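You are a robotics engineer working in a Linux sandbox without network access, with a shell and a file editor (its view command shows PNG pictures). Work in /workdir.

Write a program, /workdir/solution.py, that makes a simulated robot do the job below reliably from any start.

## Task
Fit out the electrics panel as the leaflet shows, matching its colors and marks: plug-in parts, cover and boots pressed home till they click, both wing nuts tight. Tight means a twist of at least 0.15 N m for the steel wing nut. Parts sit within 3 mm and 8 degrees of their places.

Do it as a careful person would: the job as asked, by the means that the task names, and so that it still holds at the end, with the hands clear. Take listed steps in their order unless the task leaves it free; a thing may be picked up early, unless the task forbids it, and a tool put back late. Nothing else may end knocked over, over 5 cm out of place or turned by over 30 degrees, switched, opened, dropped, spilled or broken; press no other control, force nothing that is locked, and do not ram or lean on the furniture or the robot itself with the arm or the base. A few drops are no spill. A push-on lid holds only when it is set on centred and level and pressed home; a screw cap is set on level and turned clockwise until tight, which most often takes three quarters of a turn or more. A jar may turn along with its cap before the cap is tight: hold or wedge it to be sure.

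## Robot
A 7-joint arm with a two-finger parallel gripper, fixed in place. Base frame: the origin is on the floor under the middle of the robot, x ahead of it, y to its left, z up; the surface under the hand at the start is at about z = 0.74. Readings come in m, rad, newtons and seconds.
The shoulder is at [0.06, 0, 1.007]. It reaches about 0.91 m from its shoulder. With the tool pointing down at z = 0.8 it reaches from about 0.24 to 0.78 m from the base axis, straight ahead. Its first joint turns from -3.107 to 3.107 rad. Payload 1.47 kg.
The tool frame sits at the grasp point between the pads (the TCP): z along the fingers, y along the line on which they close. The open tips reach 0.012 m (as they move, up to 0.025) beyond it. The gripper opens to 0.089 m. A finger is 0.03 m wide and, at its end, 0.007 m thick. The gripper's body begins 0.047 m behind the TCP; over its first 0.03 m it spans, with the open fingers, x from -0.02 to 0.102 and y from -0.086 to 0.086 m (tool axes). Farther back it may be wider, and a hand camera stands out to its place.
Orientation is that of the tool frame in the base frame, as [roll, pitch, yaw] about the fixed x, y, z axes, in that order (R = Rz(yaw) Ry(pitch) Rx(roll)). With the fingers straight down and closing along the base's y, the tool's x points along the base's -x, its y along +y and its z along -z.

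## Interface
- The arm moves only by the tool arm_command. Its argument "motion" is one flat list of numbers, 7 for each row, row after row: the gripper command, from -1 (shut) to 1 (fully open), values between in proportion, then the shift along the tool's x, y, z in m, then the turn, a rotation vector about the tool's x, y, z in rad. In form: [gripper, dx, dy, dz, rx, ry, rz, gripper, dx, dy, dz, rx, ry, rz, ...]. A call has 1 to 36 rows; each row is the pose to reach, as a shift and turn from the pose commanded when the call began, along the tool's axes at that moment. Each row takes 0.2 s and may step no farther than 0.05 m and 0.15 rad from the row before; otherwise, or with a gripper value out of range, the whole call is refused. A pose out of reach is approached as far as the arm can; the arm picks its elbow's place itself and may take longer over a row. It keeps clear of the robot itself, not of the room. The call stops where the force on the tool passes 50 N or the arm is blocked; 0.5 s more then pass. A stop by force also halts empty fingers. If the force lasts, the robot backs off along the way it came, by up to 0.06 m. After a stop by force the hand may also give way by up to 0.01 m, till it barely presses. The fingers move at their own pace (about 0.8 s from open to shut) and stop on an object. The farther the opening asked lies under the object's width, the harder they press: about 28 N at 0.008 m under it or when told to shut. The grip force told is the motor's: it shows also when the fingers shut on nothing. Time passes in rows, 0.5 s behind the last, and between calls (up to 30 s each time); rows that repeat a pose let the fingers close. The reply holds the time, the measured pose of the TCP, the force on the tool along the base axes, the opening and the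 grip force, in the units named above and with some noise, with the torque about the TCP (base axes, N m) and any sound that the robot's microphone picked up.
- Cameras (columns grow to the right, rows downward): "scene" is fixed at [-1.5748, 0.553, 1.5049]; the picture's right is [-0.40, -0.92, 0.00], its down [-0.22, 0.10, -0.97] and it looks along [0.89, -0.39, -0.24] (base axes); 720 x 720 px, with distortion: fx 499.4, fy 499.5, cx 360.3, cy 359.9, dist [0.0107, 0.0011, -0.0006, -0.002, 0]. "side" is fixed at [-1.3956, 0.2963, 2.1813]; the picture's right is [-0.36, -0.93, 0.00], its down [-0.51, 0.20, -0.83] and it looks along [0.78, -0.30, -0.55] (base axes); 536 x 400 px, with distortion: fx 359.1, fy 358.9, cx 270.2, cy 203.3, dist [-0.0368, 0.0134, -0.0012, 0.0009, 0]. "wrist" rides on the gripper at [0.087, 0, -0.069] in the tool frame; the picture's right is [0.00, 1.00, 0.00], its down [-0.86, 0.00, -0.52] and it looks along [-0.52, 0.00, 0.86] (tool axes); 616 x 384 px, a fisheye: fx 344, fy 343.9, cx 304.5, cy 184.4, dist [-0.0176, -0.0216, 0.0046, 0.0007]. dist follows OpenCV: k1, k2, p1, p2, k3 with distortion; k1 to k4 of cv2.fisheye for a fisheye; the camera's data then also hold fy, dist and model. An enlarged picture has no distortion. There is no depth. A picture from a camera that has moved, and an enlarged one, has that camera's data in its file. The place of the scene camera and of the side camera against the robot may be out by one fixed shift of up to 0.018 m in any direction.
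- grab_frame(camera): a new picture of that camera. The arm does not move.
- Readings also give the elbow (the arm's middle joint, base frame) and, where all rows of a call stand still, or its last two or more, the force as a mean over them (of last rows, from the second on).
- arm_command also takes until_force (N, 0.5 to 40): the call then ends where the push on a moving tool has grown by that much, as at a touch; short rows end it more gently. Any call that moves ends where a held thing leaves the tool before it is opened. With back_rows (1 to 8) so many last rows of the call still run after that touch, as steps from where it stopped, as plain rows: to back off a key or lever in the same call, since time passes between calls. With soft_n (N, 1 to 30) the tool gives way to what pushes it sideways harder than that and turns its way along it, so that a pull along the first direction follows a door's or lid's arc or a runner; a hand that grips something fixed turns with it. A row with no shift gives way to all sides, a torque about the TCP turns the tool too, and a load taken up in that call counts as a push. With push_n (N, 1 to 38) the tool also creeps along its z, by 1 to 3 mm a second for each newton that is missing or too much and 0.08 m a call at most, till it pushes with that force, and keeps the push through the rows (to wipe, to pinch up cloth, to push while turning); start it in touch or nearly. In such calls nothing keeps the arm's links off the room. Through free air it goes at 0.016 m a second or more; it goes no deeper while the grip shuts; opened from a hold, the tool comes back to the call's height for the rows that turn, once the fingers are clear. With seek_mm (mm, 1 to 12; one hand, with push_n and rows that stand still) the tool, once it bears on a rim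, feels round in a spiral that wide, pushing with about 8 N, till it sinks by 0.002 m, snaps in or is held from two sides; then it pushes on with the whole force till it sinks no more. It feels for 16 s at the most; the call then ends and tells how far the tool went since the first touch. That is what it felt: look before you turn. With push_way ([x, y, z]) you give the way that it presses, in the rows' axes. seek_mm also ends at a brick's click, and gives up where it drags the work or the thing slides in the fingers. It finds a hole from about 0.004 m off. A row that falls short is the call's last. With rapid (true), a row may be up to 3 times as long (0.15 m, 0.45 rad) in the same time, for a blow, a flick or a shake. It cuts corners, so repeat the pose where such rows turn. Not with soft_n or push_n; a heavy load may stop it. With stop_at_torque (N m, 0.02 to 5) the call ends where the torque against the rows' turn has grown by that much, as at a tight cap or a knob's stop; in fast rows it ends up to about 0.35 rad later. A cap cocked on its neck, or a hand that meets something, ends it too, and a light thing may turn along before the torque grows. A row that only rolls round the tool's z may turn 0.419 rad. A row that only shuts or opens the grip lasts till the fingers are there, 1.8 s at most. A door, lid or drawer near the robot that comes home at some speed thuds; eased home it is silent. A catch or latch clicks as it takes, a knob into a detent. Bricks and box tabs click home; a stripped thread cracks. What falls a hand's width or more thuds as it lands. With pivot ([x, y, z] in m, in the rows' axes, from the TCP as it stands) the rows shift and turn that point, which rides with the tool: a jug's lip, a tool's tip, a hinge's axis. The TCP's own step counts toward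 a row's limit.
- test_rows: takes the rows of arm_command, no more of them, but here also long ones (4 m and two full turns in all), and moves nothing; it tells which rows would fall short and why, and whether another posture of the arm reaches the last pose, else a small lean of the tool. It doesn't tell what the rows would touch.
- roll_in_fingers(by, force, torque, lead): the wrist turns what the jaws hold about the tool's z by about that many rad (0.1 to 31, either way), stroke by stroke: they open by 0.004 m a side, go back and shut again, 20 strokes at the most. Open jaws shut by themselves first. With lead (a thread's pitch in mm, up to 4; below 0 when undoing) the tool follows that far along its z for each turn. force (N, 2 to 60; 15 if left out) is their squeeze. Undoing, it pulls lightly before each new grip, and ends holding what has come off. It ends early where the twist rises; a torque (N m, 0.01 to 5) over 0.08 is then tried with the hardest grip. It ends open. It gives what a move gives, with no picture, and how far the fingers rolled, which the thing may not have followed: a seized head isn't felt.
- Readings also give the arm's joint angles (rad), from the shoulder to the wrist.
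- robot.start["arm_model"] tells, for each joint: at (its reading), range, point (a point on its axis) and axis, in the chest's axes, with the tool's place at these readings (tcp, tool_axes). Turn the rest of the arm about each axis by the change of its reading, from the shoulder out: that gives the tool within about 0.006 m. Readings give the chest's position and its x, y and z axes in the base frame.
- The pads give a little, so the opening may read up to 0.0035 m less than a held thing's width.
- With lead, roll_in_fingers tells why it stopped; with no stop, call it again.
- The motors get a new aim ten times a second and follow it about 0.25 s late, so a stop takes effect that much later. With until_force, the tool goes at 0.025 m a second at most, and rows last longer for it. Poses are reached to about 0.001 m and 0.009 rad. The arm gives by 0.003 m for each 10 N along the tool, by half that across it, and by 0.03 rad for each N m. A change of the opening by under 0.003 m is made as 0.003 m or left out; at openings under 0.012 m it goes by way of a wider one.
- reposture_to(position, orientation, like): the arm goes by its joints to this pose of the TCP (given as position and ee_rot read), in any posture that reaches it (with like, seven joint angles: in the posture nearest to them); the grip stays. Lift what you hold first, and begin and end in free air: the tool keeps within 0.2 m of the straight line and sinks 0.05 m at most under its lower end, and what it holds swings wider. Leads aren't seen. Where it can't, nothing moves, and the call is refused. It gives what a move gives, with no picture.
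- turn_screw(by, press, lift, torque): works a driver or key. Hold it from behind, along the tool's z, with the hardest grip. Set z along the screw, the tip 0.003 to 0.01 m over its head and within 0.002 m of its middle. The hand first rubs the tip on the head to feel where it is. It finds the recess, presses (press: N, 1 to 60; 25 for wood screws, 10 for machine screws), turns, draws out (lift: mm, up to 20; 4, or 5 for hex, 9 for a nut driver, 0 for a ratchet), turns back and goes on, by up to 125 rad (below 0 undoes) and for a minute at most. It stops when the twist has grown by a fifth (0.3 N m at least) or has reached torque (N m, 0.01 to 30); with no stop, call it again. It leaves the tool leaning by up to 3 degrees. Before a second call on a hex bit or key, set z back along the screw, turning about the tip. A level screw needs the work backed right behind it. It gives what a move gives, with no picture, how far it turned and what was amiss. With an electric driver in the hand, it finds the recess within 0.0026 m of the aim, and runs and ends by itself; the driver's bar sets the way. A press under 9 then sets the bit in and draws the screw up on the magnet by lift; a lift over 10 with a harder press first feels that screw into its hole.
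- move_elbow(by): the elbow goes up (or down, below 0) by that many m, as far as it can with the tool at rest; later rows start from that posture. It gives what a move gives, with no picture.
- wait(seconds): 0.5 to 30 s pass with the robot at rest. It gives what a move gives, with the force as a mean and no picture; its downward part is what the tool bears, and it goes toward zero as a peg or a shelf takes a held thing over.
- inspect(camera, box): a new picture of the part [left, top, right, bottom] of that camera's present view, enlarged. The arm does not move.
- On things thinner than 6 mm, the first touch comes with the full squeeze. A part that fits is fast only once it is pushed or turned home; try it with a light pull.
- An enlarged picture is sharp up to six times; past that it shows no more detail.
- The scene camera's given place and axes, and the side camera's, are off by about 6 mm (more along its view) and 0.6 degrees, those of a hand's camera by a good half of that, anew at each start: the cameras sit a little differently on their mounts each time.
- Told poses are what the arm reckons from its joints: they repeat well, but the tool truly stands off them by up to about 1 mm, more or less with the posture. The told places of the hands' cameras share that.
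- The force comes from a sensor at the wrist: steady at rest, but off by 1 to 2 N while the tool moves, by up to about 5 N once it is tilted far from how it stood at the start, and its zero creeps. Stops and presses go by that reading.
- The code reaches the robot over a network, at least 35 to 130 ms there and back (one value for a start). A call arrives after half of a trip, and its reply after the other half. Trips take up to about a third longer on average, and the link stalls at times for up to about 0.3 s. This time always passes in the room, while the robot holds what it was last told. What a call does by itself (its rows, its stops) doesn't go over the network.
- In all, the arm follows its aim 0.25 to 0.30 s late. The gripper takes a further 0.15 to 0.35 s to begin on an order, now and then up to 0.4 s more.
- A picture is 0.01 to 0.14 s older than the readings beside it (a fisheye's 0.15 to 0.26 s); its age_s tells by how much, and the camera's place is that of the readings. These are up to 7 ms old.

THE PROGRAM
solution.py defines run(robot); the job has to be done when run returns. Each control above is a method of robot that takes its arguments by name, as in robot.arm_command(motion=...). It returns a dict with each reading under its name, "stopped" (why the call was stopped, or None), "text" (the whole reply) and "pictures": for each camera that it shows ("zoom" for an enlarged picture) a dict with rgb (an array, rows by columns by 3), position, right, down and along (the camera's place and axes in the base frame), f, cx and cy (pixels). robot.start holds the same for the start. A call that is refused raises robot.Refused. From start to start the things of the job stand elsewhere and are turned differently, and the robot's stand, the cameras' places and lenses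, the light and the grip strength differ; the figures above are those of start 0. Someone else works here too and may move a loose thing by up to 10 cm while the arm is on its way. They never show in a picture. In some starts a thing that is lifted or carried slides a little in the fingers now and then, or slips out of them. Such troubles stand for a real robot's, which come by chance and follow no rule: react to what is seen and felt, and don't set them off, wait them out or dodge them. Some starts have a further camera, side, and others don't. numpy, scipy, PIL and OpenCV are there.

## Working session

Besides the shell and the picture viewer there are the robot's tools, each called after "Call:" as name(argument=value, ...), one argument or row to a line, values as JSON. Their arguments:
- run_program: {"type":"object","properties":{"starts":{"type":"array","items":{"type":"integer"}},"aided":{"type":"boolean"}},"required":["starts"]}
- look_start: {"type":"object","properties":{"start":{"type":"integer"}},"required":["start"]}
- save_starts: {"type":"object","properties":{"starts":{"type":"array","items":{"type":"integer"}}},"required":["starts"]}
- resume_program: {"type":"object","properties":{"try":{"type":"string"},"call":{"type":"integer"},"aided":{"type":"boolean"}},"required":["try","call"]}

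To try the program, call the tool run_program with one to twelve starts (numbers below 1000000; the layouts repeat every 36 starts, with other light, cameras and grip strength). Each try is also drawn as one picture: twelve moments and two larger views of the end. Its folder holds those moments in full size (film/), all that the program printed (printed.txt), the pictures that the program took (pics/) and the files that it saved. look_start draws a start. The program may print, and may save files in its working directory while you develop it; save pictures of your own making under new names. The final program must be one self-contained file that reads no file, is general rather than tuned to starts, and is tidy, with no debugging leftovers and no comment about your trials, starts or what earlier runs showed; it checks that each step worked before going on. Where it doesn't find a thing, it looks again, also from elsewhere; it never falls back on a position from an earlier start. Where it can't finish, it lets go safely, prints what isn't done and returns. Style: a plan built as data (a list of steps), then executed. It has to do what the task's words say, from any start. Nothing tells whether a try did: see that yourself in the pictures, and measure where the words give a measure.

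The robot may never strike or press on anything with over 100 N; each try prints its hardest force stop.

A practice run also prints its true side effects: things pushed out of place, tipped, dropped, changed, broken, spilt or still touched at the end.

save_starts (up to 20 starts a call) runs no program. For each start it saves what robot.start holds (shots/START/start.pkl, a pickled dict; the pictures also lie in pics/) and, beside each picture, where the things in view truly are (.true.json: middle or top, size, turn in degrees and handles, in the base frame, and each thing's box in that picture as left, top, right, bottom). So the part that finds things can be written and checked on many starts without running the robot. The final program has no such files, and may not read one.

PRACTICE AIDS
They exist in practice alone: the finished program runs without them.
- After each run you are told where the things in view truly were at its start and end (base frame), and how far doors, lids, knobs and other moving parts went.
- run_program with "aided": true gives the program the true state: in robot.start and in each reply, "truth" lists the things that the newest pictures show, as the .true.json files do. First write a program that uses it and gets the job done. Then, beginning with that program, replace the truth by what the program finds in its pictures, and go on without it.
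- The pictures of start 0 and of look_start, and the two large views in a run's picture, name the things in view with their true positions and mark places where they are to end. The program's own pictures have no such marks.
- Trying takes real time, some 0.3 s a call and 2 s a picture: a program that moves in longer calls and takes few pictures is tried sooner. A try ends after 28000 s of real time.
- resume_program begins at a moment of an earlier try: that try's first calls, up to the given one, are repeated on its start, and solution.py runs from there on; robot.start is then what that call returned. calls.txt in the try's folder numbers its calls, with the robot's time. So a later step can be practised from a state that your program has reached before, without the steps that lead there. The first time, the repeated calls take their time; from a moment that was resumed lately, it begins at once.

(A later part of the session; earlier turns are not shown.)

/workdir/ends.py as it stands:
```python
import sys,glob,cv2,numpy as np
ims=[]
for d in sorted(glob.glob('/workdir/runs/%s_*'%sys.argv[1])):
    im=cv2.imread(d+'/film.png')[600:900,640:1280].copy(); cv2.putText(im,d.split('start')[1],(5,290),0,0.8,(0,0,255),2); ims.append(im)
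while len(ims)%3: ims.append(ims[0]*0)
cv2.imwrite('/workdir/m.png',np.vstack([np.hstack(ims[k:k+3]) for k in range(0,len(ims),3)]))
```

Call:
run_program(
  starts=[295,296,297,298,299,300],
  aided=false,
)

```text
start 295: the program ran to its end; ended at 1890 s after 1305 calls; force stops 0; side effects: none; picture: runs/065_start295/film.png
truly, at the start (base frame, m): battery pad middle [0.144, 0.683, 0.758], turned -20.0 degrees; small battery middle [0.26, 0.524, 0.786], turned 151.0 degrees; hold-down bar middle [0.206, 0.661, 0.758], turned -20.0 degrees; steel wing nut middle [-0.041, 0.557, 0.746], turned 101.0 degrees; red terminal boot middle [0.037, 0.521, 0.747], turned -90.0 degrees; steel wing nut middle [0.136, 0.45, 0.746], turned 141.0 degrees; black terminal boot middle [0.177, 0.418, 0.747], turned -21.0 degrees; red fuse middle [0.324, 0.146, 0.743], turned -167.0 degrees; blue fuse middle [0.523, 0.095, 0.743], turned -112.0 degrees; yellow fuse middle [0.248, 0.272, 0.743], turned -15.0 degrees; white fuse middle [0.688, 0.229, 0.743], turned 120.0 degrees; green fuse middle [0.527, 0.247, 0.743], turned 70.0 degrees; relay middle [0.631, -0.067, 0.754], turned -55.0 degrees; relay middle [0.563, 0.342, 0.754], turned 125.0 degrees; relay middle [0.635, 0.314, 0.754], turned 40.0 degrees; flasher middle [0.704, 0.139, 0.755], turned -114.0 degrees
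truly, at the end (base frame, m): battery pad middle [0.323, 0.411, 0.749], turned 135.0 degrees; small battery middle [0.325, 0.412, 0.798], turned -45.0 degrees; hold-down bar middle [0.323, 0.412, 0.84], turned -45.0 degrees; steel wing nut middle [0.274, 0.362, 0.851], turned -7.0 degrees; red terminal boot middle [0.365, 0.425, 0.844], turned -8.0 degrees; steel wing nut middle [0.373, 0.461, 0.851], turned 15.0 degrees; black terminal boot middle [0.312, 0.371, 0.844], turned 60.0 degrees; beige fuse middle [0.396, 0.252, 0.769], turned 134.0 degrees; red fuse middle [0.369, 0.279, 0.769], turned 134.0 degrees; blue fuse middle [0.409, 0.239, 0.769], turned 134.0 degrees; yellow fuse middle [0.382, 0.265, 0.769], turned 135.0 degrees; white fuse middle [0.423, 0.225, 0.769], turned 135.0 degrees; green fuse middle [0.356, 0.292, 0.769], turned -46.0 degrees; relay middle [0.379, 0.348, 0.773], turned -45.0 degrees; relay middle [0.443, 0.284, 0.773], turned -45.0 degrees; relay middle [0.411, 0.316, 0.773], turned -45.0 degrees
the panel is fitted out

start 296: the program ran to its end; ended at 2145 s after 1427 calls; force stops 0; side effects: none; picture: runs/065_start296/film.png
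truly, at the start (base frame, m): battery pad middle [0.063, 0.714, 0.758], turned -42.0 degrees; small battery middle [0.219, 0.619, 0.786], turned 136.0 degrees; hold-down bar middle [0.112, 0.669, 0.758], turned -42.0 degrees; steel wing nut middle [0.074, 0.502, 0.746], turned -55.0 degrees; red terminal boot middle [0.166, 0.513, 0.747], turned -111.0 degrees; steel wing nut middle [0.342, 0.644, 0.746], turned -51.0 degrees; black terminal boot middle [0.353, 0.247, 0.747], turned 71.0 degrees; beige fuse middle [0.332, 0.483, 0.749], turned -38.0 degrees; red fuse middle [0.499, 0.498, 0.743], turned 164.0 degrees; yellow fuse middle [0.286, 0.311, 0.743], turned 41.0 degrees; white fuse middle [0.272, 0.234, 0.743], turned -139.0 degrees; relay middle [0.214, 0.348, 0.754], turned -132.0 degrees; relay middle [0.497, 0.028, 0.754], turned -56.0 degrees; relay middle [0.339, 0.181, 0.754], turned 139.0 degrees; flasher middle [0.316, 0.281, 0.755], turned 48.0 degrees; ignition unit middle [0.704, 0.065, 0.754], turned 39.0 degrees
truly, at the end (base frame, m): battery pad middle [0.324, 0.482, 0.749], turned -45.0 degrees; small battery middle [0.325, 0.482, 0.798], turned -45.0 degrees; hold-down bar middle [0.323, 0.483, 0.84], turned -45.0 degrees; steel wing nut middle [0.274, 0.433, 0.851], turned -27.0 degrees; red terminal boot middle [0.365, 0.495, 0.844], turned 19.0 degrees; steel wing nut middle [0.373, 0.532, 0.851], turned 17.0 degrees; black terminal boot middle [0.311, 0.442, 0.844], turned -123.0 degrees; beige fuse middle [0.396, 0.323, 0.769], turned 134.0 degrees; red fuse middle [0.369, 0.35, 0.769], turned 134.0 degrees; blue fuse middle [0.41, 0.31, 0.769], turned 134.0 degrees; yellow fuse middle [0.383, 0.336, 0.769], turned -46.0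 degrees; white fuse middle [0.423, 0.296, 0.769], turned 135.0 degrees; green fuse middle [0.356, 0.363, 0.769], turned 134.0 degrees; relay middle [0.443, 0.355, 0.773], turned -45.0 degrees; relay middle [0.379, 0.419, 0.773], turned -45.0 degrees; relay middle [0.411, 0.387, 0.773], turned -45.0 degrees
trying again: the yellow fuse is not in the fingers
trying again: the battery is not in the fingers
the panel is fitted out

start 297: the program ran to its end; ended at 3330 s after 1937 calls; force stops 0; side effects: none; picture: runs/065_start297/film.png
truly, at the start (base frame, m): battery pad middle [0.501, 0.457, 0.758], turned -97.0 degrees; small battery middle [0.474, 0.231, 0.786], turned -75.0 degrees; hold-down bar middle [0.493, 0.391, 0.758], turned -97.0 degrees; steel wing nut middle [0.263, 0.142, 0.746], turned 33.0 degrees; red terminal boot middle [0.598, 0.167, 0.747], turned -125.0 degrees; steel wing nut middle [0.322, 0.241, 0.746], turned 179.0 degrees; black terminal boot middle [0.362, 0.425, 0.747], turned 83.0 degrees; beige fuse middle [0.503, -0.321, 0.743], turned 83.0 degrees; red fuse middle [0.549, -0.392, 0.743], turned 80.0 degrees; blue fuse middle [0.377, -0.198, 0.743], turned 110.0 degrees; yellow fuse middle [0.254, 0.032, 0.743], turned -129.0 degrees; white fuse middle [0.639, -0.31, 0.743], turned -140.0 degrees; green fuse middle [0.357, -0.329, 0.743], turned -139.0 degrees; relay middle [0.418, -0.299, 0.754], turned -115.0 degrees; relay middle [0.361, -0.444, 0.754], turned -35.0 degrees; relay middle [0.255, -0.108, 0.754], turned -165.0 degrees
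truly, at the end (base frame, m): battery pad middle [0.419, 0.113, 0.749], turned 90.0 degrees; small battery middle [0.42, 0.111, 0.798], turned -90.0 degrees; hold-down bar middle [0.42, 0.113, 0.84], turned 90.0 degrees; steel wing nut middle [0.49, 0.112, 0.851], turned -31.0 degrees; red terminal boot middle [0.458, 0.092, 0.844], turned -79.0 degrees; steel wing nut middle [0.35, 0.112, 0.851], turned -38.0 degrees; black terminal boot middle [0.382, 0.092, 0.844], turned 69.0 degrees; beige fuse middle [0.359, -0.052, 0.769], turned -90.0 degrees; red fuse middle [0.358, -0.014, 0.769], turned -90.0 degrees; blue fuse middle [0.359, -0.071, 0.769], turned 89.0 degrees; yellow fuse middle [0.358, -0.033, 0.769], turned -90.0 degrees; white fuse middle [0.359, -0.09, 0.769], turned 90.0 degrees; green fuse middle [0.359, 0.005, 0.769], turned -91.0 degrees; relay middle [0.414, -0.017, 0.773], turned -90.0 degrees; relay middle [0.414, -0.062, 0.773], turned -90.0 degrees; relay middle [0.414, 0.028, 0.774], turned -90.0 degrees
trying again: the flasher does not go in
trying again: the flasher does not go in
trying again: the wing nut is not in the fingers
trying again: the wing nut is not in the fingers
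trying again: the wing nut does not come into the right grip
trying again: the black boot is not home
the panel is fitted out

start 298: the program ran to its end; ended at 2026 s after 1391 calls; force stops 0; side effects: none; picture: runs/065_start298/film.png
truly, at the start (base frame, m): battery pad middle [0.13, 0.611, 0.758], turned -47.0 degrees; small battery middle [0.362, 0.599, 0.786], turned 124.0 degrees; hold-down bar middle [0.175, 0.563, 0.758], turned -47.0 degrees; steel wing nut middle [0.16, 0.396, 0.746], turned 161.0 degrees; red terminal boot middle [0.253, 0.76, 0.747], turned 53.0 degrees; steel wing nut middle [0.273, 0.37, 0.746], turned 143.0 degrees; black terminal boot middle [0.208, 0.414, 0.747], turned -45.0 degrees; beige fuse middle [0.339, 0.317, 0.745], turned -150.0 degrees; red fuse middle [0.419, 0.144, 0.743], turned -69.0 degrees; blue fuse middle [0.614, 0.131, 0.743], turned -156.0 degrees; yellow fuse middle [0.412, 0.199, 0.743], turned 40.0 degrees; white fuse middle [0.454, 0.066, 0.743], turned -126.0 degrees; green fuse middle [0.534, -0.008, 0.743], turned 167.0 degrees; relay middle [0.65, 0.342, 0.754], turned -56.0 degrees; relay middle [0.773, 0.255, 0.754], turned -18.0 degrees; relay middle [0.615, -0.072, 0.754], turned -49.0 degrees
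truly, at the end (base frame, m): battery pad middle [0.359, 0.446, 0.749], turned 135.0 degrees; small battery middle [0.36, 0.447, 0.798], turned -45.0 degrees; hold-down bar middle [0.359, 0.447, 0.84], turned 135.0 degrees; steel wing nut middle [0.31, 0.397, 0.851], turned -3.0 degrees; red terminal boot middle [0.4, 0.461, 0.844], turned 128.0 degrees; steel wing nut middle [0.409, 0.496, 0.851], turned 15.0 degrees; black terminal boot middle [0.347, 0.407, 0.844], turned 14.0 degrees; beige fuse middle [0.432, 0.288, 0.769], turned -45.0 degrees; red fuse middle [0.405, 0.314, 0.769], turned -46.0 degrees; blue fuse middle [0.445, 0.274, 0.769], turned 135.0 degrees; yellow fuse middle [0.418, 0.301, 0.769], turned -45.0 degrees; white fuse middle [0.459, 0.261, 0.769], turned 135.0 degrees; green fuse middle [0.391, 0.328, 0.769], turned -46.0 degrees; relay middle [0.446, 0.351, 0.773], turned -45.0 degrees; relay middle [0.414, 0.383, 0.773], turned -45.0 degrees; relay middle [0.478, 0.32, 0.773], turned -45.0 degrees
the panel is fitted out

start 299: the program ran to its end; ended at 2307 s after 1488 calls; force stops 0; side effects: none; picture: runs/065_start299/film.png
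truly, at the start (base frame, m): battery pad middle [0.247, 0.679, 0.758], turned -34.0 degrees; small battery middle [0.42, 0.601, 0.786], turned 135.0 degrees; hold-down bar middle [0.302, 0.643, 0.758], turned -34.0 degrees; steel wing nut middle [0.208, 0.418, 0.746], turned -95.0 degrees; red terminal boot middle [0.411, 0.173, 0.747], turned 152.0 degrees; steel wing nut middle [0.38, 0.335, 0.746], turned 153.0 degrees; black terminal boot middle [0.173, 0.544, 0.747], turned -72.0 degrees; beige fuse middle [0.455, 0.199, 0.743], turned -152.0 degrees; red fuse middle [0.781, 0.246, 0.743], turned -179.0 degrees; blue fuse middle [0.574, 0.332, 0.749], turned -132.0 degrees; yellow fuse middle [0.882, 0.193, 0.743], turned 116.0 degrees; white fuse middle [0.543, 0.047, 0.743], turned 88.0 degrees; green fuse middle [0.414, 0.229, 0.743], turned 61.0 degrees; relay middle [0.773, 0.133, 0.754], turned 63.0 degrees; relay middle [0.854, 0.273, 0.754], turned -150.0 degrees; relay middle [0.536, 0.165, 0.754], turned 66.0 degrees
truly, at the end (base frame, m): battery pad middle [0.466, 0.412, 0.749], turned 135.0 degrees; small battery middle [0.466, 0.411, 0.798], turned -45.0 degrees; hold-down bar middle [0.465, 0.412, 0.84], turned 135.0 degrees; steel wing nut middle [0.416, 0.362, 0.851], turned -20.0 degrees; red terminal boot middle [0.506, 0.425, 0.844], turned -133.0 degrees; steel wing nut middle [0.515, 0.461, 0.851], turned 0.0 degrees; black terminal boot middle [0.453, 0.371, 0.844], turned -31.0 degrees; beige fuse middle [0.538, 0.252, 0.769], turned -46.0 degrees; red fuse middle [0.511, 0.279, 0.769], turned -46.0 degrees; blue fuse middle [0.551, 0.239, 0.769], turned -46.0 degrees; yellow fuse middle [0.524, 0.266, 0.769], turned -44.0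 degrees; white fuse middle [0.565, 0.225, 0.769], turned -45.0 degrees; green fuse middle [0.497, 0.292, 0.769], turned -46.0 degrees; relay middle [0.584, 0.284, 0.773], turned -45.0 degrees; relay middle [0.52, 0.348, 0.773], turned -45.0 degrees; relay middle [0.552, 0.316, 0.773], turned -45.0 degrees
trying again: the red fuse is not in the fingers
the panel is fitted out

start 300: the program ran to its end; ended at 2343 s after 1641 calls; force stops 0; side effects: none; picture: runs/065_start300/film.png
truly, at the start (base frame, m): battery pad middle [0.142, 0.802, 0.758], turned -59.0 degrees; small battery middle [-0.042, 0.654, 0.786], turned -124.0 degrees; hold-down bar middle [0.176, 0.746, 0.758], turned -59.0 degrees; steel wing nut middle [0.11, 0.452, 0.746], turned -10.0 degrees; red terminal boot middle [0.166, 0.546, 0.747], turned 28.0 degrees; steel wing nut middle [0.373, 0.594, 0.746], turned -168.0 degrees; black terminal boot middle [0.099, 0.624, 0.747], turned 127.0 degrees; beige fuse middle [0.305, 0.433, 0.749], turned -127.0 degrees; red fuse middle [0.586, 0.115, 0.743], turned -136.0 degrees; blue fuse middle [0.597, 0.206, 0.743], turned 51.0 degrees; yellow fuse middle [0.342, 0.24, 0.743], turned 152.0 degrees; white fuse middle [0.625, 0.236, 0.743], turned -178.0 degrees; green fuse middle [0.683, 0.229, 0.743], turned 34.0 degrees; relay middle [0.228, 0.38, 0.754], turned -32.0 degrees; relay middle [0.48, 0.256, 0.754], turned -87.0 degrees; relay middle [0.377, 0.149, 0.754], turned 135.0 degrees
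truly, at the end (base frame, m): battery pad middle [0.288, 0.517, 0.749], turned -45.0 degrees; small battery middle [0.289, 0.518, 0.798], turned -45.0 degrees; hold-down bar middle [0.288, 0.518, 0.84], turned -45.0 degrees; steel wing nut middle [0.338, 0.567, 0.851], turned 30.0 degrees; red terminal boot middle [0.329, 0.531, 0.844], turned 123.0 degrees; steel wing nut middle [0.239, 0.468, 0.851], turned -174.0 degrees; black terminal boot middle [0.276, 0.477, 0.844], turned -136.0 degrees; beige fuse middle [0.361, 0.358, 0.769], turned 135.0 degrees; red fuse middle [0.334, 0.385, 0.769], turned -44.0 degrees; blue fuse middle [0.374, 0.345, 0.769], turned 135.0 degrees; yellow fuse middle [0.347, 0.372, 0.769], turned 135.0 degrees; white fuse middle [0.388, 0.331, 0.769], turned 135.0 degrees; green fuse middle [0.32, 0.398, 0.769], turned -44.0 degrees; relay middle [0.375, 0.422, 0.773], turned -45.0 degrees; relay middle [0.407, 0.39, 0.773], turned -45.0 degrees; relay middle [0.344, 0.454, 0.773], turned -45.0 degrees
trying again: the red fuse is not where it was
trying again: the red fuse does not go in
trying again: the yellow fuse does not go in
the panel is fitted out
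```

```bash
cd /workdir; cmp solution.py clean_064.py && echo same; python3 ends.py 065; cp m.png m1.png; python3 chk.py 065 295:0.324,0.412,45 296:0.324,0.482,45 297:0.42,0.112,0 298:0.36,0.447,45 299:0.466,0.412,45 300:0.289,0.518,45
```

```text
same
```

View /workdir/m1.png

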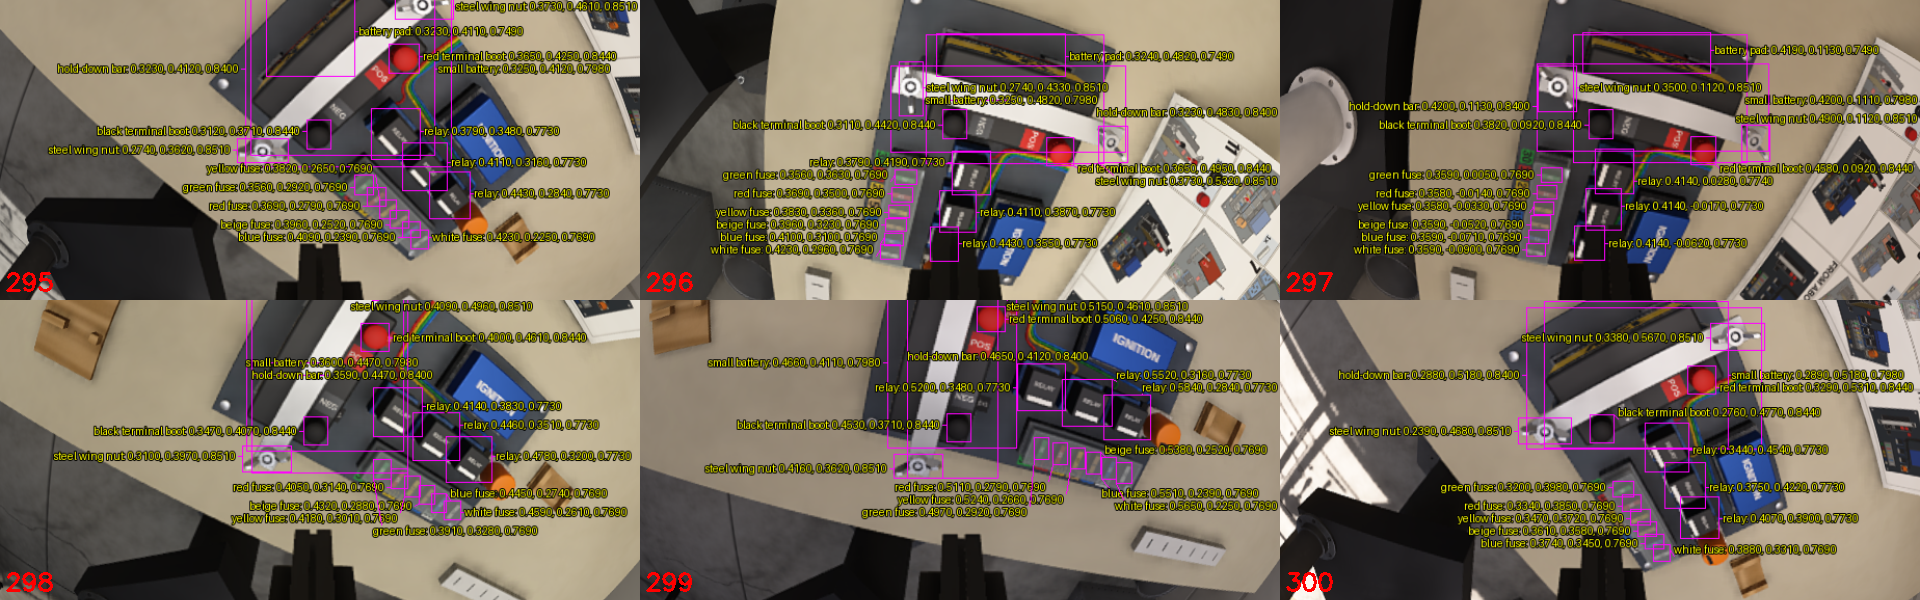

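View /workdir/m.png

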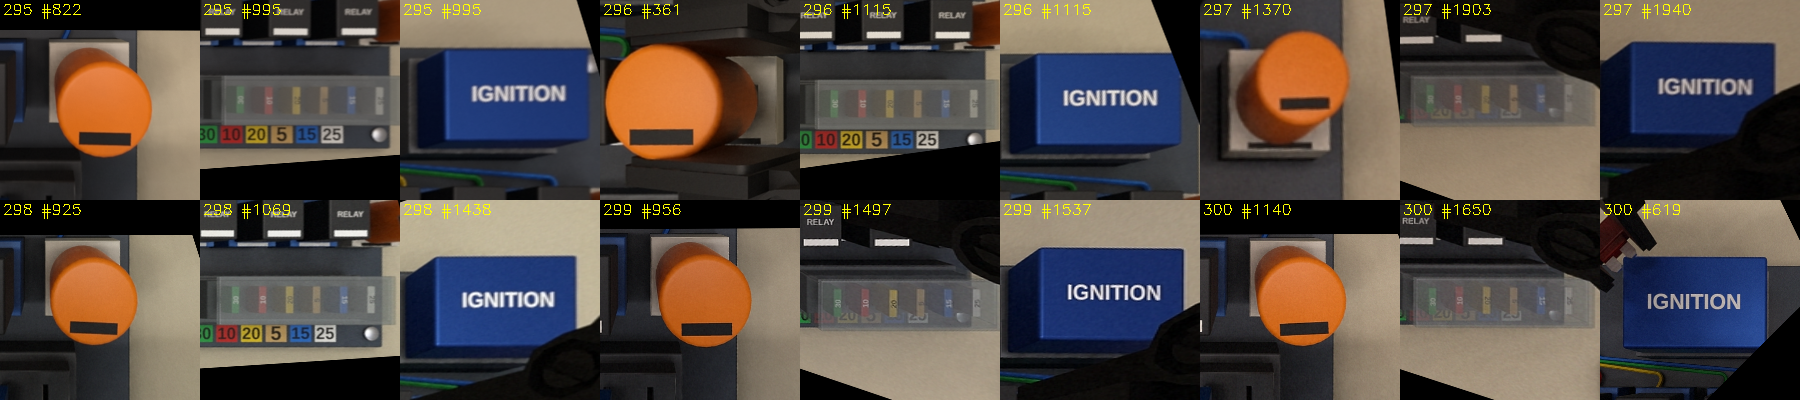

